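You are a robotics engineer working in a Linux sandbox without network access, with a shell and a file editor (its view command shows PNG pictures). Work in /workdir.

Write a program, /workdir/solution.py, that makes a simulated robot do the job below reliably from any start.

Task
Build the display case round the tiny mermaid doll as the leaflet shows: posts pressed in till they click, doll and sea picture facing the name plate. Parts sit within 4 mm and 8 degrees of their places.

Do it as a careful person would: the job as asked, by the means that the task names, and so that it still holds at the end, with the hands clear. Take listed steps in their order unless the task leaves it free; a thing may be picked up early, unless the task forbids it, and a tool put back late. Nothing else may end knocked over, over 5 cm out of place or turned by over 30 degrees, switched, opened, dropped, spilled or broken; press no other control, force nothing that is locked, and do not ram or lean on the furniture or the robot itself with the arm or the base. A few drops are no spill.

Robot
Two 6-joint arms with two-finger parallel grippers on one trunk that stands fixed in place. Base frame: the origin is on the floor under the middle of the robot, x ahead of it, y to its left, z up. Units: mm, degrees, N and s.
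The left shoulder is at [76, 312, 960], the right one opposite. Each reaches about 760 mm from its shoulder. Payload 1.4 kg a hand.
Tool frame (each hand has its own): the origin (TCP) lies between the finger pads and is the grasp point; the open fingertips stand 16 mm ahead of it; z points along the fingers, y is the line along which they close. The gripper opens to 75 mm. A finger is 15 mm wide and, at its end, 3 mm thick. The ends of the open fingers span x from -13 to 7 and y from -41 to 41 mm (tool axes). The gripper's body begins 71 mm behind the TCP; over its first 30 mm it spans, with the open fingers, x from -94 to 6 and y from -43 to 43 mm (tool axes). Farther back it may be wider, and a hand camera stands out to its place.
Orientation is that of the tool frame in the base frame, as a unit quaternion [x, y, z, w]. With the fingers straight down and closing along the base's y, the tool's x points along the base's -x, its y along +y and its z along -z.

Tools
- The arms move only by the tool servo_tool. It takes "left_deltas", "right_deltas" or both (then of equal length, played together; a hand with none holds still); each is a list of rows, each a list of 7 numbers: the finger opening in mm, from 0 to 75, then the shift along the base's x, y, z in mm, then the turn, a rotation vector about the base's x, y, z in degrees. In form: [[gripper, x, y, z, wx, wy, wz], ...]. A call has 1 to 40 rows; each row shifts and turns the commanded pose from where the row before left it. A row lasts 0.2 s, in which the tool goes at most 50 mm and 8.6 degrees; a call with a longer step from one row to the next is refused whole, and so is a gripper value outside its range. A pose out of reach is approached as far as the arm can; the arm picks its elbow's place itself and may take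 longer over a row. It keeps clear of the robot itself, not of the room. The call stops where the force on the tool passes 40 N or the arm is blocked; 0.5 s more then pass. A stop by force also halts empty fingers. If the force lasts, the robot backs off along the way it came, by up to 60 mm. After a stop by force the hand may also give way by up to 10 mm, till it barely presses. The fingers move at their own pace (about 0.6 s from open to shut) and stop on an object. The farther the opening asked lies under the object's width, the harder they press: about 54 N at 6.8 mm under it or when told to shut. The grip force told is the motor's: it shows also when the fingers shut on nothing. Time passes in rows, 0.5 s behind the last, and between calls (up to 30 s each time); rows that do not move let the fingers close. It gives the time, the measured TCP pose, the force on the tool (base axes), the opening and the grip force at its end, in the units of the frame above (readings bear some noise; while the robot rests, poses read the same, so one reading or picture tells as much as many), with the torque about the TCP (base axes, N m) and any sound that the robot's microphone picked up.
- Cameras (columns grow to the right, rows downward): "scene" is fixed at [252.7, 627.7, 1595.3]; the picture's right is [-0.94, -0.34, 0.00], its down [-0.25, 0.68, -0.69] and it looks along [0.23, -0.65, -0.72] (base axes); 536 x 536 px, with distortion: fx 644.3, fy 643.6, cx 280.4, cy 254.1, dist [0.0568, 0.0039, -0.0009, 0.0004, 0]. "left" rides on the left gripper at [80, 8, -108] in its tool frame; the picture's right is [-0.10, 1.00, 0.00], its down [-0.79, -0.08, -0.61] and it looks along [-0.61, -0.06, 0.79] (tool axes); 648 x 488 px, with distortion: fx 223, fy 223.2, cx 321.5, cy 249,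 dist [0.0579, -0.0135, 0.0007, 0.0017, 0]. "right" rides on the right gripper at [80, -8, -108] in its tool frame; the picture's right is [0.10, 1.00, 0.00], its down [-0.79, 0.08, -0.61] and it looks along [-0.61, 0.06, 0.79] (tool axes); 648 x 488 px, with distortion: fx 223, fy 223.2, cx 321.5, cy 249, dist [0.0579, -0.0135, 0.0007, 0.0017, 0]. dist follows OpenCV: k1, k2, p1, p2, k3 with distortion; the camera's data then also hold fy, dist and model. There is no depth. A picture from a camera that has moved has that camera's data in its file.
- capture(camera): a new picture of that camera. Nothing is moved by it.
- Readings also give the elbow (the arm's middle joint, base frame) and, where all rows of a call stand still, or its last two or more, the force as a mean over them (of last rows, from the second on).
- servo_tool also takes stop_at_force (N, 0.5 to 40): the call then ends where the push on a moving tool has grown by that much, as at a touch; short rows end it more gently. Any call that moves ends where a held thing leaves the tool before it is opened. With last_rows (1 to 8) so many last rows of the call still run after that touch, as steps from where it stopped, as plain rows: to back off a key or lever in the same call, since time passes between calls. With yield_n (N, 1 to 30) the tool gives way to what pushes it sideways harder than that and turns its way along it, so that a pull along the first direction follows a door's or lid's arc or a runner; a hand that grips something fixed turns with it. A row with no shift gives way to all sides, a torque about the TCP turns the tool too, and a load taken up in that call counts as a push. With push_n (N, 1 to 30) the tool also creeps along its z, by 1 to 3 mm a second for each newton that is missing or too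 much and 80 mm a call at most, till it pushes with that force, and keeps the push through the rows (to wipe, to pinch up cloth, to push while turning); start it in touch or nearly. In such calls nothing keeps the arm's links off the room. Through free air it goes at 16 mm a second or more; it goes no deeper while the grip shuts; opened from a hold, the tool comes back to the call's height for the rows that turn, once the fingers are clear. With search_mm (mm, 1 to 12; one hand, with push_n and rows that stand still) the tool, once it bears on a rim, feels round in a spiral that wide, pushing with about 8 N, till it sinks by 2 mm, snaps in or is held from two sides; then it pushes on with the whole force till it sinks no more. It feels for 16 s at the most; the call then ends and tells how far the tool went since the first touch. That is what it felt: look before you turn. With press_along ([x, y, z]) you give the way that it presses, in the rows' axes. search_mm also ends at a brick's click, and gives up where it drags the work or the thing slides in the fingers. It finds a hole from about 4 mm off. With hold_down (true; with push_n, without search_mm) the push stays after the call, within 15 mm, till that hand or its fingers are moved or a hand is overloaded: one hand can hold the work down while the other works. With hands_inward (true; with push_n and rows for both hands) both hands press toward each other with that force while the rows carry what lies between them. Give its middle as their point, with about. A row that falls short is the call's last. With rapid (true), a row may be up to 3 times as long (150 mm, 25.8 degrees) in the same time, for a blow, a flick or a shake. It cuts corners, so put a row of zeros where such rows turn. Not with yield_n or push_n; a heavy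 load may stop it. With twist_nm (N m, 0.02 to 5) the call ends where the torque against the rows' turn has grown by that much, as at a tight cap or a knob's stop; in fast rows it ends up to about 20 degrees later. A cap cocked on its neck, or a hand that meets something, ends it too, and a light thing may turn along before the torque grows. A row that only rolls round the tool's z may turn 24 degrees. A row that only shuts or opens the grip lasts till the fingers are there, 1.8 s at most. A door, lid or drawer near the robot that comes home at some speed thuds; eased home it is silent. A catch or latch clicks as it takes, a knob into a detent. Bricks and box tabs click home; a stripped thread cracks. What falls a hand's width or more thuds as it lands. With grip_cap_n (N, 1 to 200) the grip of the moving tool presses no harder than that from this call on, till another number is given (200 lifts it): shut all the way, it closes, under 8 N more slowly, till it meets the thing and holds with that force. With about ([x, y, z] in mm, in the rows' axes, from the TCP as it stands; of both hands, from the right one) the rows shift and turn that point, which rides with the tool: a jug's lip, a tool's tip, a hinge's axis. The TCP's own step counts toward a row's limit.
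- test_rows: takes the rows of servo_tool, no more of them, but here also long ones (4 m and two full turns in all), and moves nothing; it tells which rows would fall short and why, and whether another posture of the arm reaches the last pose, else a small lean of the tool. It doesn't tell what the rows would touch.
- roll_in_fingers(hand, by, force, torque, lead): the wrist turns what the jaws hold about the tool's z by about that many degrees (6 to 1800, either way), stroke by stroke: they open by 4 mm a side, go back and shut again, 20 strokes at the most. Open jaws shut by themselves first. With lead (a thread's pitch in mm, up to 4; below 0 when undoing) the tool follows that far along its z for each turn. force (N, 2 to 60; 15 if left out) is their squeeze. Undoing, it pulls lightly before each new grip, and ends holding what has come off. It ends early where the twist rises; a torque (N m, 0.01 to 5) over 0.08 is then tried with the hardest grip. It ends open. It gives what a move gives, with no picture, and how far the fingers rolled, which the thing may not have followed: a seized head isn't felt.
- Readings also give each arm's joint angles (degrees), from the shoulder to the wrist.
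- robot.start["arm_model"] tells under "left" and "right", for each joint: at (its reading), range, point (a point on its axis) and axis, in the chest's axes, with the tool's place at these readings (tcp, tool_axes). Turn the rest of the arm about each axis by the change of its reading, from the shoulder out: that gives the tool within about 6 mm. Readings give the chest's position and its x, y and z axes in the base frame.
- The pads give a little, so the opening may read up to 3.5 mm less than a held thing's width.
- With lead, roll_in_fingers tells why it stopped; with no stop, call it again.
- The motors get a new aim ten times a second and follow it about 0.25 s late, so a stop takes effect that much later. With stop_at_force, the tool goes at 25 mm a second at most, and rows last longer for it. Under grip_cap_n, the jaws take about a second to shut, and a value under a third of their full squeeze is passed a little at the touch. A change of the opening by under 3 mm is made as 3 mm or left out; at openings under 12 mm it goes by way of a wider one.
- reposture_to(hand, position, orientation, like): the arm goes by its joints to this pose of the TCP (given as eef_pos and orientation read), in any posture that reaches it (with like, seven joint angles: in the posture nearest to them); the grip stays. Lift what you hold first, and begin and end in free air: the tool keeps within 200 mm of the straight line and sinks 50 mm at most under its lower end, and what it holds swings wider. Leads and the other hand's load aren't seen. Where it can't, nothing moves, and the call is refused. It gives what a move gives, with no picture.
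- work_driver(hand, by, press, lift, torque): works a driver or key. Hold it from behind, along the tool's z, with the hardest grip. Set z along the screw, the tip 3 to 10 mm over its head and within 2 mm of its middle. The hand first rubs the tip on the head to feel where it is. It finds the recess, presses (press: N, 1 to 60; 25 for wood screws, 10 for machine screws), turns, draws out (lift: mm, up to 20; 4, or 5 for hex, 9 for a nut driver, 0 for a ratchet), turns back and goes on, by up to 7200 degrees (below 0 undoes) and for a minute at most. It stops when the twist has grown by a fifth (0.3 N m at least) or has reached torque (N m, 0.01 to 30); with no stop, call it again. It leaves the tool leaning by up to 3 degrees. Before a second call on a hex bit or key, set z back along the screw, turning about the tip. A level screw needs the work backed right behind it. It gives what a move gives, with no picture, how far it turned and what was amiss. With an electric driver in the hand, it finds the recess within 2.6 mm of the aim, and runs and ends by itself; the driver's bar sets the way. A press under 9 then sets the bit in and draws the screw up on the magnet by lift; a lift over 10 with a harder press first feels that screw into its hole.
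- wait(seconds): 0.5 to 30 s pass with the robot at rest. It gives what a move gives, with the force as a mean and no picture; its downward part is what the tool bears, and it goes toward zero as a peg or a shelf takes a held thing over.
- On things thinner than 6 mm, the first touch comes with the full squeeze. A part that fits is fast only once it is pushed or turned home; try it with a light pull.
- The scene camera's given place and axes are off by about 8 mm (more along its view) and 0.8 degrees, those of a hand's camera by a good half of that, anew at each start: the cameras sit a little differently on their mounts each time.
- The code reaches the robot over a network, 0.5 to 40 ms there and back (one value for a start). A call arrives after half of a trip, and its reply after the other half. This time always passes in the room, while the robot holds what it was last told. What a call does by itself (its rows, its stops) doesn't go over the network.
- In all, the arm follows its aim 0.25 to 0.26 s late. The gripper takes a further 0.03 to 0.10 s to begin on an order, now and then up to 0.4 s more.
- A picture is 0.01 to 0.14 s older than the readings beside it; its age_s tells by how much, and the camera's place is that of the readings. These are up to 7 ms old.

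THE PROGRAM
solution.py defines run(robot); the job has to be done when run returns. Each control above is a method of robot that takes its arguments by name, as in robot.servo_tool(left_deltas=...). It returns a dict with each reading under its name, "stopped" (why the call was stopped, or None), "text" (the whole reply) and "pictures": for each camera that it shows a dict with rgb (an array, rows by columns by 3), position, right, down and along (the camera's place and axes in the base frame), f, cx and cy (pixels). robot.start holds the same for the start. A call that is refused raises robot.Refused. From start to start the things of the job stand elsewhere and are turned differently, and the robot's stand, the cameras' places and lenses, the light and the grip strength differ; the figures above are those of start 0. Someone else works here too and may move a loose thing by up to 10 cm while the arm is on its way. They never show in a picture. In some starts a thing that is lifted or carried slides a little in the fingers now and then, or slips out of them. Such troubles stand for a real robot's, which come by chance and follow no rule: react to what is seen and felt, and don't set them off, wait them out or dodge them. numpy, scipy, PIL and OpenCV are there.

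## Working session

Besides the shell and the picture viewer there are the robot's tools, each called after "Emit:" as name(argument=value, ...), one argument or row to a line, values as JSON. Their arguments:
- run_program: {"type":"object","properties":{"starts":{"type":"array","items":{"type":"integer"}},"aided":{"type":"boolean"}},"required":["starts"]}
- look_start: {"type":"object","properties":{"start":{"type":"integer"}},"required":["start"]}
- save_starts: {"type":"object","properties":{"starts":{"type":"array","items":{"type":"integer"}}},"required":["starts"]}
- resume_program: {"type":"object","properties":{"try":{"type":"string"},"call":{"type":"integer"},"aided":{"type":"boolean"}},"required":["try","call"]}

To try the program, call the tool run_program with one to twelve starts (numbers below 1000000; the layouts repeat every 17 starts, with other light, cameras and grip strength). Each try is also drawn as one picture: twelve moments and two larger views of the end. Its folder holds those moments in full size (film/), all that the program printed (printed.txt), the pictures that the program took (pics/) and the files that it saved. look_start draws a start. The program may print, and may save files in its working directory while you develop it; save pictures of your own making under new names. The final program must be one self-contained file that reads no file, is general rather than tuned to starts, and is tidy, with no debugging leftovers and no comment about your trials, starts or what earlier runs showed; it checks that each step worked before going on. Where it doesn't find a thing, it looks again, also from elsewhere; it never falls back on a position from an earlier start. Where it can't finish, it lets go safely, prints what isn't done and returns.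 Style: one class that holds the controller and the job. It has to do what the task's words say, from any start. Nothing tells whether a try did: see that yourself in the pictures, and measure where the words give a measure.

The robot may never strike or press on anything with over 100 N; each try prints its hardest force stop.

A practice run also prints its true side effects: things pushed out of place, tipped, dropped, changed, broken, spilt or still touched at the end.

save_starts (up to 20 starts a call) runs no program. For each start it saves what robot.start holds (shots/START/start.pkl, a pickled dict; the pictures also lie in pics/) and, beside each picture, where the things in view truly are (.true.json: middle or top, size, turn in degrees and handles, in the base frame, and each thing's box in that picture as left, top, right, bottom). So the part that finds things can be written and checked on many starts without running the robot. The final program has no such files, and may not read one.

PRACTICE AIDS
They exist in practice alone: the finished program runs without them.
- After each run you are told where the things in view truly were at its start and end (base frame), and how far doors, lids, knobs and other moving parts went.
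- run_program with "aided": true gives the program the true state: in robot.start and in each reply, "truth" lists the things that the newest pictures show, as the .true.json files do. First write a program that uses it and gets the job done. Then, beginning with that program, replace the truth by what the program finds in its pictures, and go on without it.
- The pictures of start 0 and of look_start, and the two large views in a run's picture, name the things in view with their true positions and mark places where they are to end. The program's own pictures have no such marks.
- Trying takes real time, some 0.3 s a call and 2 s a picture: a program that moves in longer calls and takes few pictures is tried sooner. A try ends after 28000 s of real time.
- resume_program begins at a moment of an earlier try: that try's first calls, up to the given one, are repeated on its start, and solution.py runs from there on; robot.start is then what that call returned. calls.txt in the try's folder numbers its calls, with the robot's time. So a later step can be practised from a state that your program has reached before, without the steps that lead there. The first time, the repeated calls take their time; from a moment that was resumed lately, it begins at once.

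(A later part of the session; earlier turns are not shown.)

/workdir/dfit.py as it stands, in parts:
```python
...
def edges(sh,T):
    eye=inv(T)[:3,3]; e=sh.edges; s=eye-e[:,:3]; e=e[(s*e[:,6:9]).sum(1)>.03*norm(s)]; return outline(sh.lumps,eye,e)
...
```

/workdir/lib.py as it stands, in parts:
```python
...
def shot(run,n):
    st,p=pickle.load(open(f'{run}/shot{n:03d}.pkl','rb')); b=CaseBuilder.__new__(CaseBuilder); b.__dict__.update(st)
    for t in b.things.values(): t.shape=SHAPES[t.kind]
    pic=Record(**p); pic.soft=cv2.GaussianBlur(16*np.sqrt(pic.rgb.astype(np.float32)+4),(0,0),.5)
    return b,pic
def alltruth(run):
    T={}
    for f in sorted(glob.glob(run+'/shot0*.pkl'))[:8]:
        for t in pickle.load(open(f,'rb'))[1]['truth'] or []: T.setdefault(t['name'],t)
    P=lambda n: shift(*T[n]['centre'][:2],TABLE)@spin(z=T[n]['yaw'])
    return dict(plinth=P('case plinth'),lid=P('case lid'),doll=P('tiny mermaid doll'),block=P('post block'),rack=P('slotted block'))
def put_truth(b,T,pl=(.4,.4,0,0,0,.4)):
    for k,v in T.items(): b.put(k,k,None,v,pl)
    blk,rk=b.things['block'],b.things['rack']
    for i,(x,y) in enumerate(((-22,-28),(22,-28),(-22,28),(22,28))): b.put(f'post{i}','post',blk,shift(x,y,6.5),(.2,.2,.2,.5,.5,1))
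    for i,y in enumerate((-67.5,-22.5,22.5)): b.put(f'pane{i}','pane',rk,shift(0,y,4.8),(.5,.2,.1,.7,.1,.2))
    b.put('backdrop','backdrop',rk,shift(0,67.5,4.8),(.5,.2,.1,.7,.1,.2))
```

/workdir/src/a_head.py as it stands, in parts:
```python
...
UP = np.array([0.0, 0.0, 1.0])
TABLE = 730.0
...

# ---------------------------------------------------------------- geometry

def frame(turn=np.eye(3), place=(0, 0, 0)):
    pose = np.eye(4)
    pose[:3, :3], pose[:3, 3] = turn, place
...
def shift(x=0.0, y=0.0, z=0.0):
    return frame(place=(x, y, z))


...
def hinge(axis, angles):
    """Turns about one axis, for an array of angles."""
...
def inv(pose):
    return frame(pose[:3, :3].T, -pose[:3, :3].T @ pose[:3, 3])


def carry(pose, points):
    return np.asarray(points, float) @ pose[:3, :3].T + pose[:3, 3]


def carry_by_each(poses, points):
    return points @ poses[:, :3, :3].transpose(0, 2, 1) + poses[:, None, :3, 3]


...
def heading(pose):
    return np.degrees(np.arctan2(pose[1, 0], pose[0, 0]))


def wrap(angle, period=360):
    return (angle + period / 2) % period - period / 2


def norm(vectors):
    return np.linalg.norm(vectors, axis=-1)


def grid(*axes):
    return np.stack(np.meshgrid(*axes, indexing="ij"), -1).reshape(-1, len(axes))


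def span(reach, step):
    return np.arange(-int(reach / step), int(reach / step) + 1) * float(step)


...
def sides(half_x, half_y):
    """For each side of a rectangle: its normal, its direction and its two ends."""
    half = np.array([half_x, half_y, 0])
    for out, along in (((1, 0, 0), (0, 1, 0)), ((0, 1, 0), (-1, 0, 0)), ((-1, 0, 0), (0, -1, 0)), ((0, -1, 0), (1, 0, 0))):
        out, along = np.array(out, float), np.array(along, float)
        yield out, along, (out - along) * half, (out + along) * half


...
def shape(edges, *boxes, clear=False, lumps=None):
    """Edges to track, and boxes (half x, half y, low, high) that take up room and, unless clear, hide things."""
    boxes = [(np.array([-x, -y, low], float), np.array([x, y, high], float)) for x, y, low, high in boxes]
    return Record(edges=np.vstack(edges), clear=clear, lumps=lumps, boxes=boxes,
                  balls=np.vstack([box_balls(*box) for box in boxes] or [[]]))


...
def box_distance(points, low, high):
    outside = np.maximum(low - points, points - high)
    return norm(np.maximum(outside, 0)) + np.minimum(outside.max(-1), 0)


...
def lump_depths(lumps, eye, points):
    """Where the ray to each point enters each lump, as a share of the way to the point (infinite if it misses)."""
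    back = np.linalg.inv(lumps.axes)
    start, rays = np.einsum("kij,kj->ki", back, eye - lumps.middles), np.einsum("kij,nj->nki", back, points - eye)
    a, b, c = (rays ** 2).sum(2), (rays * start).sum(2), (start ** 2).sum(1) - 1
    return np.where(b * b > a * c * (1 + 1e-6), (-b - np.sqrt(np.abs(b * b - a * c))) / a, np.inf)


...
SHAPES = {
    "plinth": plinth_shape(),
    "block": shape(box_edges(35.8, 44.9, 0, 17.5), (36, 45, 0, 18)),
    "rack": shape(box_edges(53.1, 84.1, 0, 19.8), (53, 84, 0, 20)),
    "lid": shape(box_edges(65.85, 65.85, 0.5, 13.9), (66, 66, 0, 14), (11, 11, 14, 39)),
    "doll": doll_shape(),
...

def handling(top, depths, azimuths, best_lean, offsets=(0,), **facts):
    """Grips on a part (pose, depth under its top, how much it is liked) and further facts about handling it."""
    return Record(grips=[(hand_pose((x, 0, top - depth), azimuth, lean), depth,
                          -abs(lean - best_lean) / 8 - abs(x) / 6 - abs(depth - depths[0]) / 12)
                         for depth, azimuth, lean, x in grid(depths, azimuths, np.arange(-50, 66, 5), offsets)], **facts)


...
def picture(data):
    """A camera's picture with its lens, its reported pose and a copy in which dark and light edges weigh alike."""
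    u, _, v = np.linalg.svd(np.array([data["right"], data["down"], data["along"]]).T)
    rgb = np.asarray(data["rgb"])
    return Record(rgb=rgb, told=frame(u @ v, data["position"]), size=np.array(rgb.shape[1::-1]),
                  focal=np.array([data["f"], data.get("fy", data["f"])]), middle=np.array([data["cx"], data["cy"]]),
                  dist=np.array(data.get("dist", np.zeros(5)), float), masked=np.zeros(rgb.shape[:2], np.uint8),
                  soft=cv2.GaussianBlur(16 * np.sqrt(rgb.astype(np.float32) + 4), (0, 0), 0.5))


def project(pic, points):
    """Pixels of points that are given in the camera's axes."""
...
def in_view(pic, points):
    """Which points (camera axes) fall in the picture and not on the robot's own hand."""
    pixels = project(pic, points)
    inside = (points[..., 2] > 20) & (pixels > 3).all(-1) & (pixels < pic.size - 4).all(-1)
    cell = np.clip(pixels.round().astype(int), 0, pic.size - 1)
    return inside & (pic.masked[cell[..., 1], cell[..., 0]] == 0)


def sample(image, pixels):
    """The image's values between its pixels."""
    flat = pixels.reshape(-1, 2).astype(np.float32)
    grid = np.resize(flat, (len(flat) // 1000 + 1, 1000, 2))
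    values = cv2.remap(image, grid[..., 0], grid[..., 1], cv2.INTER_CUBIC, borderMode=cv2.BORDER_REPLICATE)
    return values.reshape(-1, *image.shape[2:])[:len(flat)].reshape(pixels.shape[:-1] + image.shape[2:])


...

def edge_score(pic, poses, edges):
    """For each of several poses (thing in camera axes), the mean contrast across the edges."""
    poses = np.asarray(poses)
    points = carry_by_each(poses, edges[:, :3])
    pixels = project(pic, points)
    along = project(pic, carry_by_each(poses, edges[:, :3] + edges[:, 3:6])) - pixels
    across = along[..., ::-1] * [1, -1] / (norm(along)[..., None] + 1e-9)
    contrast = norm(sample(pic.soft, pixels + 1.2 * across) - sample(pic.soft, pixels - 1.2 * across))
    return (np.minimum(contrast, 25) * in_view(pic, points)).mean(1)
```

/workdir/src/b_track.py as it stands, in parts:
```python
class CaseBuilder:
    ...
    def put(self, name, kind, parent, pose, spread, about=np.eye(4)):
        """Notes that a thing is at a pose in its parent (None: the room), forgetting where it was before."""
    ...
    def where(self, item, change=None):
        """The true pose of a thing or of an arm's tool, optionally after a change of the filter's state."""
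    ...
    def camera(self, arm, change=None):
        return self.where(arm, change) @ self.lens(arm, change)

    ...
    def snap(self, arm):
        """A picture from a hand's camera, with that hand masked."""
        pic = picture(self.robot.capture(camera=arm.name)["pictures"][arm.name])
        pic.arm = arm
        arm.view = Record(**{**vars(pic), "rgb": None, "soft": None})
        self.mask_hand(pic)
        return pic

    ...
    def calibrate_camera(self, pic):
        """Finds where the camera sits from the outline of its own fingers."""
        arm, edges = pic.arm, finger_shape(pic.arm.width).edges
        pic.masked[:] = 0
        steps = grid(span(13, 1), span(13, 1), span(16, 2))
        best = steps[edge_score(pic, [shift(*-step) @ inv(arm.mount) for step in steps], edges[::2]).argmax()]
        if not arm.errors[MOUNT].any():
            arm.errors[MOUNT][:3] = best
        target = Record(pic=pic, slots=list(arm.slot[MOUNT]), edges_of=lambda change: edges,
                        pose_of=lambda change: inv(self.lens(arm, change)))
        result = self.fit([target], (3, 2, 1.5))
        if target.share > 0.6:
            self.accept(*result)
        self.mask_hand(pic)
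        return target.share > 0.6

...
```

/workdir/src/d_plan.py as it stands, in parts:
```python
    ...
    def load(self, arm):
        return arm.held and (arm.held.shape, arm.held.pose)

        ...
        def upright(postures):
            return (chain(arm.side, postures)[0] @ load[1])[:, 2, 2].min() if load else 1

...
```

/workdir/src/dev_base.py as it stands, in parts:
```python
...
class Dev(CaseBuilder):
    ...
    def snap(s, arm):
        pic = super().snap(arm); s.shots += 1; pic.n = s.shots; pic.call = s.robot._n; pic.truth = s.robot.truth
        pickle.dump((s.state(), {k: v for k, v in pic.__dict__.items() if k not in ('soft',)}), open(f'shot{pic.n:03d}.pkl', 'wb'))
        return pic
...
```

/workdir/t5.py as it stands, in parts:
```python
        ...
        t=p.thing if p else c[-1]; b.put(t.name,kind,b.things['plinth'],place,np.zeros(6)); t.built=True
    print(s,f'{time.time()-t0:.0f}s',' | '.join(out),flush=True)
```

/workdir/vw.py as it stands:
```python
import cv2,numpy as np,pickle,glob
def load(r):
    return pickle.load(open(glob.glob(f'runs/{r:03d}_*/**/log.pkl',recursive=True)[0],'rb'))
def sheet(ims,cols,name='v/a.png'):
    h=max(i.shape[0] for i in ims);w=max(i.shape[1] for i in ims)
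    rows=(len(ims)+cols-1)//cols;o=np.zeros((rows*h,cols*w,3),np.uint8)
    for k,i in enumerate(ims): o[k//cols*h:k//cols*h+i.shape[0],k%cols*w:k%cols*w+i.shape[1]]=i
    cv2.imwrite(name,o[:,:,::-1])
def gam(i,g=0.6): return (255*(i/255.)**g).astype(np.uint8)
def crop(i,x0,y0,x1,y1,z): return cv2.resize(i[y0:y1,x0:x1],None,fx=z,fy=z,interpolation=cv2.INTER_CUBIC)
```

```bash
cd /workdir; python3 - <<'E'
from lib import *
from vw import *
c=[]
for run in ('runs/010_start0','runs/012_start0','runs/014_start0'):
  for f in sorted(glob.glob(run+'/shot*.pkl')):
    b,pic=shot(run,int(f[-7:-4])); P=b.where(b.things['backdrop']); C=b.camera(pic.arm); e=carry(inv(P),C[:3,3])
    q=carry(inv(C)@P,[(0,0,70.)])
    if e[1]>5 and in_view(pic,q)[0]: c.append((e[1]/norm(e-[0,0,70]),f,project(pic,q)[0],pic))
c.sort(key=lambda x:-x[0]); print([(round(x[0],2),x[1]) for x in c[:6]])
ims=[]
for _,f,u,pic in c[:4]:
    im=np.pad(pic.rgb,((90,90),(90,90),(0,0))); x,y=u.astype(int); ims.append(gam(crop(im,x,y,x+180,y+180,2),.7)[::-1,::-1])
sheet(ims,4)
E
```

```text
[(np.float64(0.28), 'runs/012_start0/shot105.pkl'), (np.float64(0.28), 'runs/012_start0/shot086.pkl'), (np.float64(0.25), 'runs/012_start0/shot104.pkl'), (np.float64(0.24), 'runs/012_start0/shot085.pkl'), (np.float64(0.23), 'runs/012_start0/shot109.pkl'), (np.float64(0.07), 'runs/010_start0/shot042.pkl')]
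```

View /workdir/v/a.png

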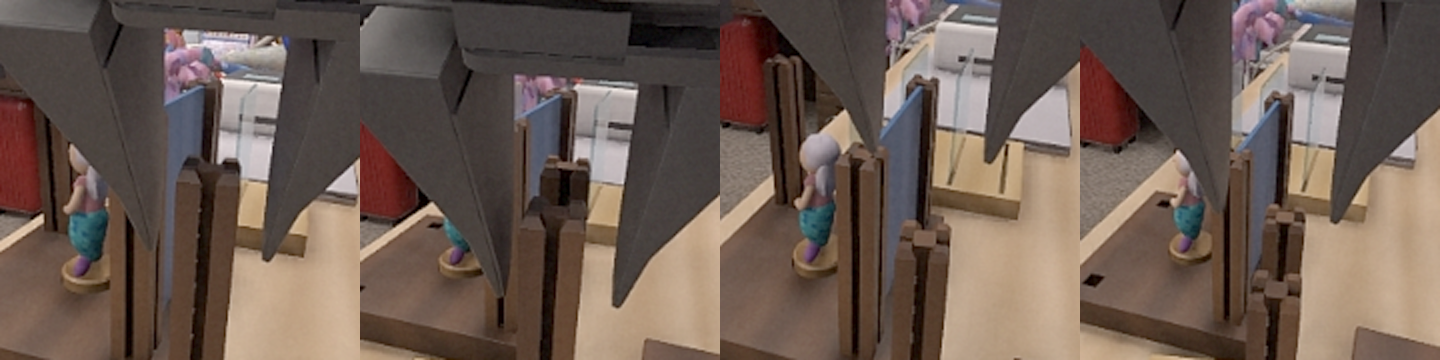

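```bash
cd /workdir; cat > t9.py <<'E'
from lib import *
def feat(c):
    l=np.log(c+6.); return np.stack([l.mean(-1),l[...,0]-l[...,2],l[...,1]-(l[...,0]+l[...,2])/2],-1)
def rel(pic):
    F=feat(pic.rgb.astype(np.float32)); G=F[pic.masked==0]; w=G[(G[:,1]>.35)&(G[:,0]>np.median(G[:,0]))]; return F-np.median(w,0),np.median(w,0),len(w)/len(G)
for n in (85,86,104,105):
    b,pic=shot('runs/012_start0',n); P=b.where(b.things['backdrop']); C=b.camera(pic.arm); F,e,f=rel(pic)
    print(n,e,f,np.median(sample(F,project(pic,carry(inv(C)@P,grid((-10,0,10),(1.5,),(70,90))))),0))
S={}
lumps=SHAPES['doll'].lumps; rng=np.random.default_rng(0); u=rng.normal(size=(60,3)); u/=norm(u)[:,None]
for run,n,C,P,_ in pickle.load(open('cal017.pkl','rb')):
    b,pic=shot(run,n); F,e,f=rel(pic); T=inv(C)@P['doll']; eye=inv(T)[:3,3]
    if not in_view(pic,carry(T,[(0,0,0),(0,0,97.)])).all(): continue
    for k,(c,m,A) in enumerate(zip(lumps.colours,lumps.middles,lumps.axes)):
        p=m+u@A.T; nn=u@np.linalg.inv(A); nn/=norm(nn)[:,None]; s=eye-p; ok=((nn*s).sum(1)>.6*norm(s))&(lump_depths(lumps,eye,p).min(1)>.999)
        S.setdefault(c+('arm' if c=='skin' and k else ''),[]).extend(sample(F,project(pic,carry(T,p[ok]))) if ok.any() else [])
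for k,v in S.items(): v=np.array(v); print(f'{k:8s}',len(v),*[np.percentile(v[:,j],[10,50,90]) for j in range(3)])
E
python3 t9.py
```

```text
85 [5.   0.43 0.02] 0.2850113497630244 [-0.8  -0.63 -0.1 ]
86 [5.01 0.44 0.01] 0.3529056813962124 [-0.82 -0.67 -0.08]
104 [4.99 0.44 0.02] 0.2822993158124379 [-0.81 -0.68 -0.09]
105 [5.07 0.44 0.02] 0.3329403956912995 [-0.83 -0.63 -0.09]
skin     252 [-0.19  0.14  0.34] [-0.41 -0.35 -0.1 ] [-0.09 -0.08 -0.06]
hair     557 [-0.31  0.11  0.35] [-0.42 -0.39 -0.32] [-0.11 -0.09 -0.08]
pink     248 [-0.75 -0.39 -0.04] [-0.16 -0.01  0.08] [-0.26 -0.2  -0.13]
skinarm  1385 [-0.44 -0.12  0.13] [-0.19 -0.03  0.04] [-0.08 -0.04 -0.01]
teal     286 [-1.03 -0.69 -0.32] [-1.26 -0.94 -0.37] [-0.03  0.18  0.32]
purple   276 [-0.98 -0.62 -0.36] [-0.63 -0.39 -0.13] [-0.5  -0.4  -0.15]
```

```bash
cd /workdir; python3 - <<'E'
s=open('src/a_head.py').read()
s=s.replace('''

# ---------------------------------------------------------------- geometry
''','''
# Colours as log brightness, red over blue and green over both, each less the table's: usual values and spreads.
COLOURS = {
    "walnut": ((-1.1, 0.2, -0.05), (0.45, 0.28, 0.07)),
    "bright": ((0.0, -0.1, 0.0), (0.5, 0.8, 0.3)),
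    "beech": ((-0.25, -0.02, 0.05), (0.2, 0.2, 0.03)),
    "gold": ((-0.7, 0.55, 0.19), (0.55, 0.28, 0.09)),
    "velvet": ((-1.0, -0.95, -0.17), (0.35, 0.25, 0.09)),
    "blue": ((-0.6, -1.0, 0.04), (0.4, 0.42, 0.13)),
    "not blue": ((0.0, 0.0, 0.0), (2.0, 0.45, 0.3)),
    "sea": ((-0.55, -1.2, 0.1), (0.4, 0.35, 0.08)),
    "plain": ((-0.7, -0.66, -0.09), (0.45, 0.2, 0.06)),
    "teal": ((-0.65, -1.0, 0.21), (0.45, 0.42, 0.14)),
    "pink": ((-0.4, -0.02, -0.2), (0.45, 0.16, 0.07)),
    "hair": ((0.0, -0.39, -0.09), (0.5, 0.12, 0.05)),
    "skin": ((-0.2, -0.02, -0.045), (0.45, 0.14, 0.04)),
    "purple": ((-0.65, -0.4, -0.38), (0.45, 0.28, 0.17)),
}


# ---------------------------------------------------------------- geometry
''',1)
s=s.replace('''

def handling(top''','''

# Where each holder keeps its parts: name, kind, pose and how loosely.
IN_BLOCK = [(f"post {k}", "post", shift(x, y, 6.5), (0.2, 0.2, 0.2, 0.5, 0.5, 1))
            for k, (x, y) in enumerate(grid((-22, 22), (-28, 28)))]
IN_RACK = [(f"pane {k}", "pane", shift(0, y, 4.8), (0.5, 0.2, 0.1, 0.7, 0.1, 0.2)) for k, y in enumerate((-67.5, -22.5, 22.5))]
IN_RACK.append(("backdrop", "backdrop", shift(0, 67.5, 4.8), IN_RACK[0][3]))
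CONTENTS = {"plinth": [], "lid": [], "block": IN_BLOCK, "rack": IN_RACK, "doll": []}


def probes(colour, points, normals=(0, 0, 0)):
    """Points that show a colour, if they have a normal only toward that side."""
    points = np.asarray(points, float).reshape(-1, 3)
    return Record(colour=colour, points=points, normals=np.broadcast_to(normals, points.shape).astype(float))


def border(half_x, half_y, height):
    return np.vstack([np.linspace(a, b, 4, endpoint=False) for _, _, a, b in sides(half_x, half_y)]) + height * UP


def doll_probes():
    lumps, ways = SHAPES["doll"].lumps, Rotation.random(40, random_state=1).apply(UP)
    groups = [probes("teal", (0, -1, 38))]
    for colour in ("teal", "pink", "hair", "skin", "purple"):
        own = lumps.colours == colour
        points = (lumps.middles[own, None] + 0.9 * ways @ lumps.axes[own].transpose(0, 2, 1)).reshape(-1, 3)
        normals = (ways @ np.linalg.inv(lumps.axes[own])).reshape(-1, 3)
        depths = norm(np.einsum("kij,nkj->nki", np.linalg.inv(lumps.axes), points[:, None] - lumps.middles))
        bare = (depths.min(1) > 0.89) & (depths[:, ~own].min(1) > 1) & ((colour != "skin") | (points[:, 2] < 86))
        groups.append(probes(colour, points[bare], (normals / norm(normals)[:, None])[bare]))
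    return groups


# What tells each kind by its colours; the first point is the one that a search starts from.
PROBES = {
    "plinth": [probes("velvet", grid((0, -9, 9), (0, -9, 9), (17,))), probes("walnut", np.r_[border(61, 61, 22), border(30, 30, 22)]),
               probes("bright", border(81, 81, 10))],
    "lid": [probes("gold", grid((0, -4, 4), (0,), (32,))), probes("walnut", np.r_[border(59, 59, 14), border(35, 35, 14)]),
            probes("bright", border(77, 77, 7))],
    "block": [probes("walnut", grid((x,), (y,), (90, 30, 50, 70, 110, 124))) for x, y in grid((-22, 22), (-28, 28))]
    + [probes("bright", border(38, 47, 9)), probes("bright", np.r_[border(46, 52, 90), grid((-22, 22), (-28, 28), (155,))])],
    "rack": [probes("blue", grid((0, -20, 20, -39, 39), (67.5,), (100, 85, 112))), probes("beech", np.r_[border(47, 78, 20)]),
             probes("not blue", np.r_[grid((-54, 54), (67.5,), (70, 90, 110)), grid((-30, 0, 30), (67.5,), (130,))])],
    "doll": doll_probes(),
}

# What tells the front of a thing that otherwise looks the same after these turns.
FRONTS = {
    "plinth": ((0, 90, 180, 270), [probes("gold", grid(span(24, 6), (-68.5,), (9, 13)), (0, -1, 0))]),
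    "backdrop": ((0, 180), [probes(colour, grid(span(30, 15), (1.5 * way,), (85, 100)), (0, way, 0))
                            for colour, way in (("sea", -1), ("plain", 1))]),
}


def handling(top''',1)
a=s.index('def edge_score(')
s=s[:a]+'''def edge_score(pic, poses, edges):
    """For each of several poses (thing in camera axes), the mean contrast (0 to 1) across the edges that face the camera."""
    points = carry_by_each(poses, edges[:, :3])
    pixels = project(pic, points)
    along = project(pic, carry_by_each(poses, edges[:, :3] + edges[:, 3:6])) - pixels
    across = along[..., ::-1] * [1, -1] / (norm(along)[..., None] + 1e-9)
    contrast = norm(sample(pic.soft, pixels + 1.2 * across) - sample(pic.soft, pixels - 1.2 * across))
    facing = np.maximum(turned_to(poses, points, edges[:, 6:9]), turned_to(poses, points, edges[:, 9:12])) >= 0
    return (np.minimum(contrast / 25, 1) * in_view(pic, points) * facing).sum(1) / (facing.sum(1) + 1)


def turned_to(poses, points, normals):
    """The cosine between normals (in the thing's axes) and the way from their points (in its axes) to the camera."""
    return -(normals @ poses[:, :3, :3].transpose(0, 2, 1) * points).sum(-1) / norm(points)


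def likeness(pic, colour, points):
    """How much the picture looks like a colour (0 to 1) at points in the camera's axes."""
    if not pic.maps:
        logs = np.log(pic.rgb.astype(np.float32) + 6)
        tones = logs @ np.array([[1 / 3, 1, -0.5], [1 / 3, 0, 1], [1 / 3, -1, -0.5]], np.float32)
        bare = tones[pic.masked == 0]
        table = np.r_[bare[(bare[:, 1] > 0.33) & (bare[:, 0] > np.median(bare[:, 0]))], [(4.87, 0.46, 0.01)] * 3000]
        pic.maps["tones"] = cv2.GaussianBlur(tones, (0, 0), 0.6) - np.median(table, 0)
    if colour not in pic.maps:
        usual, spread = COLOURS[colour]
        pic.maps[colour] = 1 / (1 + (((pic.maps["tones"] - usual) / spread) ** 2).sum(2) ** 2 / 4)
    cell = np.clip(project(pic, points).round().astype(int), 0, pic.size - 1)
    return pic.maps[colour][cell[..., 1], cell[..., 0]]


def colour_score(pic, poses, groups):
    """For each of several poses (thing in camera axes), how well all groups of probes show their colours (0 to 1)."""
    score = np.ones(len(poses))
    for group in groups:
        points = carry_by_each(poses, group.points)
        weight = np.where(group.normals.any(1), np.clip(turned_to(poses, points, group.normals) - 0.2, 0, 1), 1)
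        values = np.where(in_view(pic, points), likeness(pic, group.colour, points), 0.25)
        score *= ((weight * values).sum(1) + 0.15) / (weight.sum(1) + 0.3)
    return score ** (1 / len(groups))


def twists(steps):
    poses = np.tile(np.eye(4), (len(steps), 1, 1))
    poses[:, :3, :3], poses[:, :3, 3] = Rotation.from_rotvec(steps[:, 3:], degrees=True).as_matrix(), steps[:, :3]
    return poses


def hunt(score, poses, about, spread, random):
    """The pose that scores best: the best of the given ones are varied ever less along and round a frame in the thing."""
    for shrink in (1, 1, 0.6, 0.4, 0.25, 0.15):
        best = poses[np.argsort(-score(poses))[:30]]
        steps = random.normal(size=(len(best) * 30, 6)) * spread * shrink
        poses = np.r_[best, np.repeat(best, 30, 0) @ about @ twists(steps) @ inv(about)]
    return poses[score(poses).argmax()]


def edges_in(pose, edges):
    """A thing's edges in the axes that its pose is given in."""
    return np.c_[carry(pose, edges[:, :3]), (edges[:, 3:].reshape(-1, 3) @ pose[:3, :3].T).reshape(-1, 12)]


'''
s=s.replace("masked=np.zeros(rgb.shape[:2], np.uint8),","masked=np.zeros(rgb.shape[:2], np.uint8), maps={},")
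open('src/a_head.py','w').write(s)
s=open('src/b_track.py').read()
s=s.replace("edge_score(pic, [shift(*-step) @ inv(arm.mount) for step in steps], edges[::2])","edge_score(pic, twists(np.c_[-steps, 0 * steps]) @ inv(arm.mount), edges[::2])")
s=s.replace('''"rgb": None, "soft": None})''','''"rgb": None, "soft": None, "maps": None})''')
open('src/b_track.py','w').write(s)
s=open('lib.py').read()
s=s.replace("    return b,pic\n","    pic.maps={}\n    return b,pic\n")
open('lib.py','w').write(s)
E
sed -i "s/if k not in ('soft',)/if k not in ('soft', 'maps')/" src/dev_base.py
cat > src/e_find.py <<'E'

    # ------------------------------------------------------------ finding things

    def search(self, pic, kind, pose, groups, edges, places):
        """The likeliest pose on the table, and its colour score, for a thing that may stand anywhere among the places.

        The pose given is one in which it rests on the table; it is shifted and turned about the upright.
        """
        view, anchor = inv(self.camera(pic.arm)), carry(pose, groups[0].points[0])
        spots = np.c_[places, np.full(len(places), anchor[2])]
        chance = in_view(pic, carry(view, spots)) * likeness(pic, groups[0].colour, carry(view, spots)) ** 3
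        if not chance.any() or chance.max() < 0.1:
            return pose, 0
        count = int(min(600 * chance.sum(), 40000))
        poses = hinge(2, self.random.uniform(0, 360, count))
        poses[:, :3, 3] = spots[self.random.choice(len(spots), count, p=chance / chance.sum())]
        poses = poses @ shift(*-anchor) @ pose
        poses = poses[np.argsort(-colour_score(pic, view @ poses, groups))[:2000]]
        score = lambda poses: colour_score(pic, view @ poses, groups) ** 2 * (edge_score(pic, view @ poses, edges) if len(edges) else 1)
        best = hunt(score, poses, inv(pose) @ shift(*anchor), (4, 4, 0, 0, 0, 7), self.random)
        return best, colour_score(pic, (view @ best)[None], groups)[0]
E
cat > t8.py <<'E'
from lib import *
cal={(r,n):C for r,n,C,P,_ in pickle.load(open('cal017.pkl','rb'))}
for run in sorted(glob.glob('runs/017*')):
    T=alltruth(run)
    for n in map(int,sys.argv[1].split(',')):
        b,pic=shot(run,n); line=run[-3:]+f' {n}'; t0=time.time()
        if (run,n) not in cal: continue
        b.camera=lambda arm,change=None:cal[run,n]
        for kind in CONTENTS:
            e=np.vstack([SHAPES[kind].edges[::2]]+[edges_in(p,SHAPES[k].edges[::4]) for _,k,p,_ in CONTENTS[kind]]) if kind!='doll' else []
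            pose,sc=b.search(pic,kind,shift(z=TABLE),PROBES[kind],e,grid(np.arange(150,800,4.),np.arange(-600,800,4.)))
            d=inv(T[kind])@pose; line+=f" | {kind[:2]} {sc:.2f} {norm(d[:2,3]):3.0f} {wrap(heading(d),{'plinth':90,'lid':90,'block':180}.get(kind,360)):4.0f}"
        print(line,f'{time.time()-t0:.0f}s',flush=True)
E
python3 t8.py 4,7 > o1.txt & python3 t8.py 5,8 > o2.txt; wait; cat o1.txt o2.txt | sort
```

```text
104 4 | pl 0.84   2   -0 | li 0.62 294   -3 | bl 0.78  22   40 | ra 0.60 121   93 | do 0.77   1    6 8s
104 5 | pl 0.89   1    0 | li 0.84   3    0 | bl 0.76  14   -2 | ra 0.74   1    1 | do 0.78   3    3 9s
104 7 | pl 0.90   1   -0 | li 0.82   1   -0 | bl 0.75   8    0 | ra 0.70 138  180 | do 0.81   2   -0 8s
104 8 | pl 0.81   1    0 | li 0.78   3   -0 | bl 0.75   8   -1 | ra 0.74   1    0 | do 0.58   2   -9 8s
105 4 | pl 0.78   2   -0 | li 0.90   5   -1 | bl 0.79  41   88 | ra 0.56  45    0 | do 0.42   7  -15 7s
105 5 | pl 0.83   1   -0 | li 0.88   2   -2 | bl 0.63  69   42 | ra 0.67   6   -0 | do 0.34 381   58 9s
105 7 | pl 0.94   1   -1 | li 0.78   2   -0 | bl 0.74  17   -3 | ra 0.79   7    0 | do 0.67   1   17 8s
105 8 | pl 0.74   1   -2 | li 0.52 203   -2 | bl 0.68 201   81 | ra 0.78   7    0 | do 0.61   1    7 8s
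106 4 | pl 0.89   2    1 | li 0.89   4   -0 | bl 0.76   2    1 | ra 0.63  25  -21 | do 0.74   3    9 9s
106 5 | pl 0.85   0   -0 | li 0.82   1    0 | bl 0.70  28  -75 | ra 0.68   1    0 | do 0.32 787   20 8s
106 7 | pl 0.94   0    0 | li 0.84   1    0 | bl 0.79   9  -89 | ra 0.63  45   -0 | do 0.77   2   -8 8s
106 8 | pl 0.86   2   -0 | li 0.77   2    1 | bl 0.65 158  -12 | ra 0.74   2   -0 | do 0.71   2   -7 8s
107 4 | pl 0.84   1    0 | li 0.88   3   -1 | bl 0.74   1   -1 | ra 0.72   0    0 | do 0.30 101   77 8s
107 5 | pl 0.77   1   -0 | li 0.86   1   -1 | bl 0.72  49   51 | ra 0.70   1    0 | do 0.73   1   12 8s
107 7 | pl 0.88   1    0 | li 0.78   5   -0 | bl 0.74  27   30 | ra 0.78   6   -1 | do 0.48   2   17 8s
107 8 | pl 0.75   2    0 | li 0.61 300   36 | bl 0.68   9    6 | ra 0.77   1    0 | do 0.40   4   -8 8s
109 4 | pl 0.83   2    1 | li 0.86   4    3 | bl 0.72  10   -1 | ra 0.80   1    1 | do 0.72   4   15 8s
109 5 | pl 0.78   1   -0 | li 0.81   2   -1 | bl 0.71   3  -77 | ra 0.56   1    1 | do 0.35 495  105 8s
109 7 | pl 0.92   2   -1 | li 0.55   4    2 | bl 0.79  28  -41 | ra 0.63   2    1 | do 0.80   2   -0 8s
109 8 | pl 0.92   2   -0 | li 0.66  10    4 | bl 0.72  20  -62 | ra 0.74   1    0 | do 0.80   2    9 8s
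110 4 | pl 0.82   2   -0 | li 0.86   5   -1 | bl 0.75  17   78 | ra 0.79   1    0 | do 0.82   3    1 8s
110 5 | pl 0.84   0   -0 | li 0.88   3   -1 | bl 0.80  13   72 | ra 0.71   1    1 | do 0.30 447  -58 8s
110 7 | pl 0.93   1   -0 | li 0.66 287    8 | bl 0.80  28  -41 | ra 0.57   1   -0 | do 0.77   1    1 8s
110 8 | pl 0.86   1   -0 | li 0.74   6   -2 | bl 0.61 170   46 | ra 0.73   2    1 | do 0.67   3  -11 8s
111 4 | pl 0.87   2    1 | li 0.60 293   -3 | bl 0.78   5   83 | ra 0.58 116   90 | do 0.71   2   -9 8s
111 5 | pl 0.91   1    0 | li 0.85   1   -1 | bl 0.77   1   10 | ra 0.73   1    0 | do 0.66   5  -23 8s
111 7 | pl 0.89   1    0 | li 0.85   2   -0 | bl 0.78  11   76 | ra 0.59   1   -0 | do 0.50   1    6 8s
111 8 | pl 0.75   1    0 | li 0.76   3   -1 | bl 0.72  10   -3 | ra 0.77   0   -0 | do 0.32   8   62 7s
113 4 | pl 0.79   2   -0 | li 0.88   4    0 | bl 0.75  11  -12 | ra 0.80   1    0 | do 0.72   5   14 8s
113 5 | pl 0.74   1   -0 | li 0.88   3    0 | bl 0.69  20   -8 | ra 0.72   0    1 | do 0.28 472  -38 9s
113 7 | pl 0.91   1   -1 | li 0.85   1    0 | bl 0.76   4  -88 | ra 0.73   1    0 | do 0.61   7  -31 8s
113 8 | pl 0.96   2   -0 | li 0.58 193    9 | bl 0.79  10    1 | ra 0.78   6   -0 | do 0.74   3  -15 9s
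114 4 | pl 0.88   1    1 | li 0.82   5    1 | bl 0.70  44   73 | ra 0.59   1   -0 | do 0.51   3    9 9s
114 5 | pl 0.87   1    0 | li 0.75   1    0 | bl 0.68  39   56 | ra 0.68   2    0 | do 0.34 778  -66 9s
114 7 | pl 0.94   0   -0 | li 0.85   3   -0 | bl 0.78  12    1 | ra 0.76   1    0 | do 0.80   2   -6 8s
114 8 | pl 0.77   1    1 | li 0.62 193    2 | bl 0.65  18  -61 | ra 0.75   5   -0 | do 0.68   3   -4 8s
115 4 | pl 0.83   1    0 | li 0.88   5    0 | bl 0.79   4   89 | ra 0.64   1    0 | do 0.65   4  -18 9s
115 5 | pl 0.69   1   -0 | li 0.78   2    1 | bl 0.62 548   52 | ra 0.68   1    0 | do 0.38 851  -80 9s
115 7 | pl 0.93   1   -0 | li 0.86   3    0 | bl 0.76  18   -3 | ra 0.72   1    1 | do 0.73   2   -9 9s
115 8 | pl 0.76   2    1 | li 0.57 195    1 | bl 0.73  18  -64 | ra 0.63   2    0 | do 0.61   2  -17 8s
117 4 | pl 0.66   2    1 | li 0.72   4    1 | bl 0.66 808   68 | ra 0.51   2   -0 | do 0.37   4   -9 8s
117 5 | pl 0.86   0    0 | li 0.80   3   -1 | bl 0.72   9   73 | ra 0.67   1   -0 | do 0.29 499  114 9s
117 7 | pl 0.93   1   -0 | li 0.72   8   -3 | bl 0.77  28  -39 | ra 0.60   1   -1 | do 0.64   3   -5 8s
117 8 | pl 0.89   2    1 | li 0.71 288  -11 | bl 0.70  10   -2 | ra 0.75   4   -2 | do 0.67   2    3 8s
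118 4 | pl 0.82   1    1 | li 0.84   7    2 | bl 0.81   5   15 | ra 0.67   2   -1 | do 0.72   2   -1 9s
118 5 | pl 0.88   1    0 | li 0.82   4   -0 | bl 0.74   7    2 | ra 0.75   0    0 | do 0.63   6  -39 9s
118 7 | pl 0.87   1    0 | li 0.80   3    1 | bl 0.76   1    3 | ra 0.59   1    0 | do 0.67   5   29 8s
118 8 | pl 0.91   1   -0 | li 0.88   3    0 | bl 0.82  14    0 | ra 0.72   0    0 | do 0.66   3   -6 8s
```

```bash
cd /workdir; cat > src/e_find.py <<'E'

    # ------------------------------------------------------------ finding things

    def search(self, album, rest, groups, edges, places):
        """The likeliest pose of a thing on the table and its best colour score in any one picture of the album.

        The album holds pictures, each with its camera's pose. The thing may be turned any way about the upright from
        a pose in which it rests on the table, and its first probe may be over any of the places.
        """
        views, anchor = [(pic, inv(camera)) for pic, camera in album], carry(rest, groups[0].points[0])
        spots = np.c_[places, np.full(len(places), anchor[2])]
        chance = sum(in_view(pic, carry(view, spots)) * likeness(pic, groups[0].colour, carry(view, spots)) for pic, view in views)
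        chance = (chance / (chance.max() + 1e-9)) ** 4 + 1e-9
        count = int(np.clip(200 * chance.sum(), 2000, 15000))
        poses = hinge(2, self.random.uniform(0, 360, count))
        poses[:, :3, 3] = spots[self.random.choice(len(spots), count, p=chance / chance.sum())]
        about = inv(rest) @ shift(*anchor)

        def colours(poses):
            return np.array([colour_score(pic, view @ poses, groups) for pic, view in views])

        def outlines(poses):
            return (colours(poses) ** 2 * [edge_score(pic, view @ poses, edges) for pic, view in views]).sum(0)

        poses = hunt(lambda poses: (colours(poses) ** 2).sum(0), poses @ inv(about), about, (5, 5, 0, 0, 0, 12), self.random, (1, 0.6, 0.4))
        if len(edges):
            poses = hunt(outlines, poses, about, (3, 3, 0, 0, 0, 5), self.random)
        return poses[0], colours(poses[:1]).max()
E
python3 - <<'E'
s=open('/workdir/src/a_head.py').read()
a=s.index('def hunt('); b=s.index('def edges_in(')
s=s[:a]+'''def hunt(score, poses, about, spread, random, rounds=(1, 0.7, 0.4, 0.2)):
    """Poses, the best scoring first. Round by round, the best are varied along and about a frame in the thing."""
    for shrink in rounds:
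        best = poses[np.argsort(-score(poses))[:40]]
        steps = random.normal(size=(len(best) * 20, 6)) * spread * shrink
        poses = np.r_[best, np.repeat(best, 20, 0) @ about @ twists(steps) @ inv(about)]
    return poses[np.argsort(-score(poses))]


'''+s[b:]
open('/workdir/src/a_head.py','w').write(s)
E
cat > t8.py <<'E'
from lib import *
cal={(r,n):C for r,n,C,P,_ in pickle.load(open('cal017.pkl','rb'))}
for run in sorted(glob.glob('runs/017*'))[int(sys.argv[1])::2]:
    T=alltruth(run)
    for ns in ((4,5,7,8),(5,7),(4,8)):
        album=[]
        for n in ns:
            b,pic=shot(run,n)
            if (run,n) in cal: album.append((pic,cal[run,n]))
        line=run[-3:]+f' {str(ns):13s}'; t0=time.time()
        for kind in list(CONTENTS)[1:]:
            e=np.vstack([SHAPES[kind].edges[::2]]+[edges_in(p,SHAPES[k].edges[::5]) for _,k,p,_ in CONTENTS[kind]]) if kind!='doll' else []
            pose,sc=b.search(album,shift(z=TABLE),PROBES[kind],e,grid(np.arange(150,800,4.),np.arange(-600,800,4.)))
            d=inv(T[kind])@pose; line+=f" | {kind[:2]} {sc:.2f} {norm(d[:2,3]):3.0f} {wrap(heading(d),{'plinth':90,'lid':90,'block':180}.get(kind,360)):4.0f}"
        print(line,f'{time.time()-t0:.0f}s',flush=True)
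E
export OMP_NUM_THREADS=1 OPENBLAS_NUM_THREADS=1; python3 t8.py 0 > o1.txt & python3 t8.py 1 > o2.txt; wait; cat o1.txt o2.txt | sort
```

```text
104 (4, 5, 7, 8)  | li 0.82   3    0 | bl 0.74   7   -1 | ra 0.74   1    0 | do 0.77   1    2 12s
104 (4, 8)        | li 0.79   3   -0 | bl 0.69   5    1 | ra 0.74   1    0 | do 0.76   2    3 5s
104 (5, 7)        | li 0.83   4    1 | bl 0.74   7   -1 | ra 0.74   1    1 | do 0.78   3    1 6s
105 (4, 5, 7, 8)  | li 0.88   3   -1 | bl 0.70 195   72 | ra 0.72   1   -0 | do 0.65   1   10 12s
105 (4, 8)        | li 0.90   5   -1 | bl 0.77  10   90 | ra 0.79   7    0 | do 0.60   1    7 6s
105 (5, 7)        | li 0.87   2   -2 | bl 0.66 202    1 | ra 0.72   2    0 | do 0.65   1   17 6s
106 (4, 5, 7, 8)  | li 0.86   3    0 | bl 0.79   3  -12 | ra 0.74   1    0 | do 0.72   3   -2 10s
106 (4, 8)        | li 0.89   4   -0 | bl 0.77  16  -15 | ra 0.75  20    0 | do 0.68   3  -11 4s
106 (5, 7)        | li 0.83   1    0 | bl 0.71  14   -1 | ra 0.68   1   -0 | do 0.76   2   -3 6s
107 (4, 5, 7, 8)  | li 0.86   0   -0 | bl 0.74   2   -1 | ra 0.76   0    0 | do 0.72   2   16 12s
107 (4, 8)        | li 0.88   3   -1 | bl 0.75   6    0 | ra 0.77   1   -1 | do 0.40   5  -10 6s
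107 (5, 7)        | li 0.86   2   -0 | bl 0.73 185    9 | ra 0.75   1   -0 | do 0.72   2   17 6s
109 (4, 5, 7, 8)  | li 0.80   2   -0 | bl 0.72   1    0 | ra 0.79   1    0 | do 0.79   3    1 11s
109 (4, 8)        | li 0.83   5    0 | bl 0.68   5    0 | ra 0.79   1    0 | do 0.74   3   14 5s
109 (5, 7)        | li 0.81   2   -1 | bl 0.73   2   -0 | ra 0.63   2    1 | do 0.79   2    6 6s
110 (4, 5, 7, 8)  | li 0.88   3   -0 | bl 0.77  10   -1 | ra 0.78   1   -0 | do 0.76   1   -2 11s
110 (4, 8)        | li 0.86   5   -1 | bl 0.72  10  -86 | ra 0.79   1    0 | do 0.81   2   -3 5s
110 (5, 7)        | li 0.88   2   -0 | bl 0.74   5  -12 | ra 0.70   1   -0 | do 0.74   2   -5 5s
111 (4, 5, 7, 8)  | li 0.84   1   -1 | bl 0.77   2   89 | ra 0.75   1   -0 | do 0.69   3  -10 11s
111 (4, 8)        | li 0.79   4   -2 | bl 0.74   7   -2 | ra 0.77   0   -0 | do 0.70   2   -9 5s
111 (5, 7)        | li 0.84   1   -1 | bl 0.77   6  -79 | ra 0.73   1   -0 | do 0.63   3   -4 6s
113 (4, 5, 7, 8)  | li 0.89   4    0 | bl 0.71   1   -1 | ra 0.80   1    1 | do 0.65   2   -2 11s
113 (4, 8)        | li 0.87   4    0 | bl 0.71   4    3 | ra 0.80   1    0 | do 0.71   4    6 5s
113 (5, 7)        | li 0.89   3    0 | bl 0.70 111  -81 | ra 0.73   0    1 | do 0.61   7  -36 5s
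114 (4, 5, 7, 8)  | li 0.81   3    2 | bl 0.72 186   80 | ra 0.76   1    0 | do 0.80   2   -6 11s
114 (4, 8)        | li 0.82   5   -1 | bl 0.74 128  -29 | ra 0.71   2   -1 | do 0.62   2   -3 4s
114 (5, 7)        | li 0.82   2    0 | bl 0.74 185   90 | ra 0.76   1    0 | do 0.79   2   -3 5s
115 (4, 5, 7, 8)  | li 0.86   2   -1 | bl 0.79   9    1 | ra 0.71   1    0 | do 0.69   5  -22 11s
115 (4, 8)        | li 0.88   5    0 | bl 0.71   3   -0 | ra 0.64   2   -0 | do 0.63   4  -17 4s
115 (5, 7)        | li 0.86   2   -1 | bl 0.69 121  -87 | ra 0.71   1   -0 | do 0.72   3  -12 5s
117 (4, 5, 7, 8)  | li 0.79   3   -0 | bl 0.68 157   88 | ra 0.70   1   -1 | do 0.64   3   -6 11s
117 (4, 8)        | li 0.72   3    1 | bl 0.68 120  -23 | ra 0.70   1   -0 | do 0.66   1    1 5s
117 (5, 7)        | li 0.80   3   -0 | bl 0.69 156   88 | ra 0.66   1   -1 | do 0.63   3  -14 6s
118 (4, 5, 7, 8)  | li 0.80   3    0 | bl 0.78   3   10 | ra 0.75   1   -0 | do 0.69   2   -4 10s
118 (4, 8)        | li 0.82   4   -0 | bl 0.80   6    2 | ra 0.73   0   -1 | do 0.71   2   -1 5s
118 (5, 7)        | li 0.79   2    0 | bl 0.76  12    1 | ra 0.75   1   -0 | do 0.59   5  -25 5s
```

```bash
cd /workdir; python3 - <<'E'
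s=open('/workdir/src/a_head.py').read()
a=s.index('    "block": [probes('); b=s.index('    "rack": [probes(')
s=s[:a]+'''    "block": [probes("walnut", grid((0, -7, 7), (0, -7, 7), (75, 24, 128))[[0, 12, 13, 14, 15, 16, 17, 21, 22, 23, 24, 25, 26]] + pose[:3, 3] * [1, 1, 0])
              for _, _, pose, _ in IN_BLOCK] + [probes("bright", border(38, 47, 9))],
'''+s[b:]
open('/workdir/src/a_head.py','w').write(s)
s=open('/workdir/t8.py').read()
s=s.replace("list(CONTENTS)[1:]","['block']").replace("grid(np.arange(150,800,4.),np.arange(-600,800,4.)))","PL)").replace("        line=run","        PL=grid(np.arange(150,800,4.),np.arange(-600,800,4.))\n        for k in ('plinth','lid','rack'): PL=PL[box_distance(carry(inv(T[k]),np.c_[PL,0*PL[:,0]+735]),*SHAPES[k].boxes[0])>12]\n        line=run")
open('/workdir/t8.py','w').write(s)
E
export OMP_NUM_THREADS=1 OPENBLAS_NUM_THREADS=1; python3 t8.py 0 > o1.txt & python3 t8.py 1 > o2.txt; wait; cat o1.txt o2.txt | sort | paste - - -
```

```text
104 (4, 5, 7, 8)  | bl 0.70   1    0 3s	104 (4, 8)        | bl 0.69   1    2 1s	104 (5, 7)        | bl 0.68   2   -0 1s
105 (4, 5, 7, 8)  | bl 0.70 200    5 3s	105 (4, 8)        | bl 0.78   8   16 1s	105 (5, 7)        | bl 0.69 123  -90 1s
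106 (4, 5, 7, 8)  | bl 0.73 184  -55 3s	106 (4, 8)        | bl 0.73   2    1 1s	106 (5, 7)        | bl 0.71 128   28 1s
107 (4, 5, 7, 8)  | bl 0.78 185   73 3s	107 (4, 8)        | bl 0.74   1    1 1s	107 (5, 7)        | bl 0.63 114   80 1s
109 (4, 5, 7, 8)  | bl 0.69   0    0 3s	109 (4, 8)        | bl 0.68   1    0 1s	109 (5, 7)        | bl 0.64 116  -90 2s
110 (4, 5, 7, 8)  | bl 0.74   1    1 3s	110 (4, 8)        | bl 0.76   0    2 1s	110 (5, 7)        | bl 0.75   1    1 1s
111 (4, 5, 7, 8)  | bl 0.68   1   -0 3s	111 (4, 8)        | bl 0.67   2    0 1s	111 (5, 7)        | bl 0.70   2   -2 2s
113 (4, 5, 7, 8)  | bl 0.71   1    1 3s	113 (4, 8)        | bl 0.71   1    1 1s	113 (5, 7)        | bl 0.78 119    6 1s
114 (4, 5, 7, 8)  | bl 0.77 198   80 3s	114 (4, 8)        | bl 0.76 120  -14 1s	114 (5, 7)        | bl 0.77 193   81 1s
115 (4, 5, 7, 8)  | bl 0.74 193  -84 3s	115 (4, 8)        | bl 0.74   6   10 1s	115 (5, 7)        | bl 0.67 129  -87 1s
117 (4, 5, 7, 8)  | bl 0.70 185   88 3s	117 (4, 8)        | bl 0.67 102  -50 1s	117 (5, 7)        | bl 0.72 116   -2 1s
118 (4, 5, 7, 8)  | bl 0.76   0   -0 3s	118 (4, 8)        | bl 0.76   1    0 1s	118 (5, 7)        | bl 0.75   0   -0 1s
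```

```bash
cd /workdir; python3 - <<'E'
s=open('/workdir/src/a_head.py').read()
s=s.replace('''    return pic.maps[colour][cell[..., 1], cell[..., 0]]
''','''    spoken_for = pic.claimed[cell[..., 1], cell[..., 0]] * (colour == "walnut")
    return pic.maps[colour][cell[..., 1], cell[..., 0]] * (1 - 0.65 * spoken_for)
''').replace("maps={},","maps={},\n                  claimed=np.zeros(rgb.shape[:2], np.uint8),")
s=s.replace('''def sample(image''','''def blot(mask, pic, points):
    """Marks in a mask what the hull of points (camera axes) covers."""
    if (points[:, 2] > 5).all():
        cv2.fillConvexPoly(mask, cv2.convexHull(project(pic, points).round().astype(np.int32)), 1)


def sample(image''')
open('/workdir/src/a_head.py','w').write(s)
s=open('/workdir/src/e_find.py').read()
s=s.replace('''        spots = np.c_''','''        for pic, view in views:
            pic.claimed[:] = 0
            for thing in self.things.values():
                for low, high in thing.shape.boxes * (thing.kind in ("plinth", "lid", "post")):
                    blot(pic.claimed, pic, carry(view @ self.where(thing), grid(*zip(low - 2, high + 2))))
        spots = np.c_''')
open('/workdir/src/e_find.py','w').write(s)
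s=open('/workdir/lib.py').read()
s=s.replace("    pic.maps={}\n","    pic.maps={}; pic.claimed=0*pic.masked\n")
open('/workdir/lib.py','w').write(s)
s=open('/workdir/t8.py').read()
s=s.replace("        for k in ('plinth','lid','rack'): PL=PL[box_distance(carry(inv(T[k]),np.c_[PL,0*PL[:,0]+735]),*SHAPES[k].boxes[0])>12]","        for k in ('plinth','lid'): b.put(k,k,None,T[k],np.zeros(6))")
open('/workdir/t8.py','w').write(s)
E
export OMP_NUM_THREADS=1 OPENBLAS_NUM_THREADS=1; python3 t8.py 0 > o1.txt & python3 t8.py 1 > o2.txt; wait; cat o1.txt o2.txt | sort | paste - - -
```

```text
104 (4, 5, 7, 8)  | bl 0.61   2    1 3s	104 (4, 8)        | bl 0.59   1    2 1s	104 (5, 7)        | bl 0.61   1    0 1s
105 (4, 5, 7, 8)  | bl 0.63  16   89 3s	105 (4, 8)        | bl 0.63  17   89 1s	105 (5, 7)        | bl 0.67  13   -1 1s
106 (4, 5, 7, 8)  | bl 0.71   3   -1 3s	106 (4, 8)        | bl 0.52  16  -27 1s	106 (5, 7)        | bl 0.71   3   -1 1s
107 (4, 5, 7, 8)  | bl 0.59   1    1 3s	107 (4, 8)        | bl 0.56   1    5 1s	107 (5, 7)        | bl 0.58   1    1 1s
109 (4, 5, 7, 8)  | bl 0.67   1    1 3s	109 (4, 8)        | bl 0.54   2    1 1s	109 (5, 7)        | bl 0.66   0    0 1s
110 (4, 5, 7, 8)  | bl 0.62   1    1 3s	110 (4, 8)        | bl 0.61  17   77 1s	110 (5, 7)        | bl 0.62   1    1 1s
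111 (4, 5, 7, 8)  | bl 0.60   1   -0 3s	111 (4, 8)        | bl 0.62   2    0 1s	111 (5, 7)        | bl 0.63   2   -2 1s
113 (4, 5, 7, 8)  | bl 0.67   1    0 3s	113 (4, 8)        | bl 0.58   0    1 1s	113 (5, 7)        | bl 0.68   1   -1 1s
114 (4, 5, 7, 8)  | bl 0.60   1    1 3s	114 (4, 8)        | bl 0.78 139  -87 1s	114 (5, 7)        | bl 0.62   2    2 1s
115 (4, 5, 7, 8)  | bl 0.61   1   -0 3s	115 (4, 8)        | bl 0.64   6   10 1s	115 (5, 7)        | bl 0.72  14   -0 1s
117 (4, 5, 7, 8)  | bl 0.60   2   -1 3s	117 (4, 8)        | bl 0.74 205  -21 1s	117 (5, 7)        | bl 0.60   1   -0 1s
118 (4, 5, 7, 8)  | bl 0.68   1   -1 3s	118 (4, 8)        | bl 0.68   1    0 1s	118 (5, 7)        | bl 0.66   1   -0 1s
```

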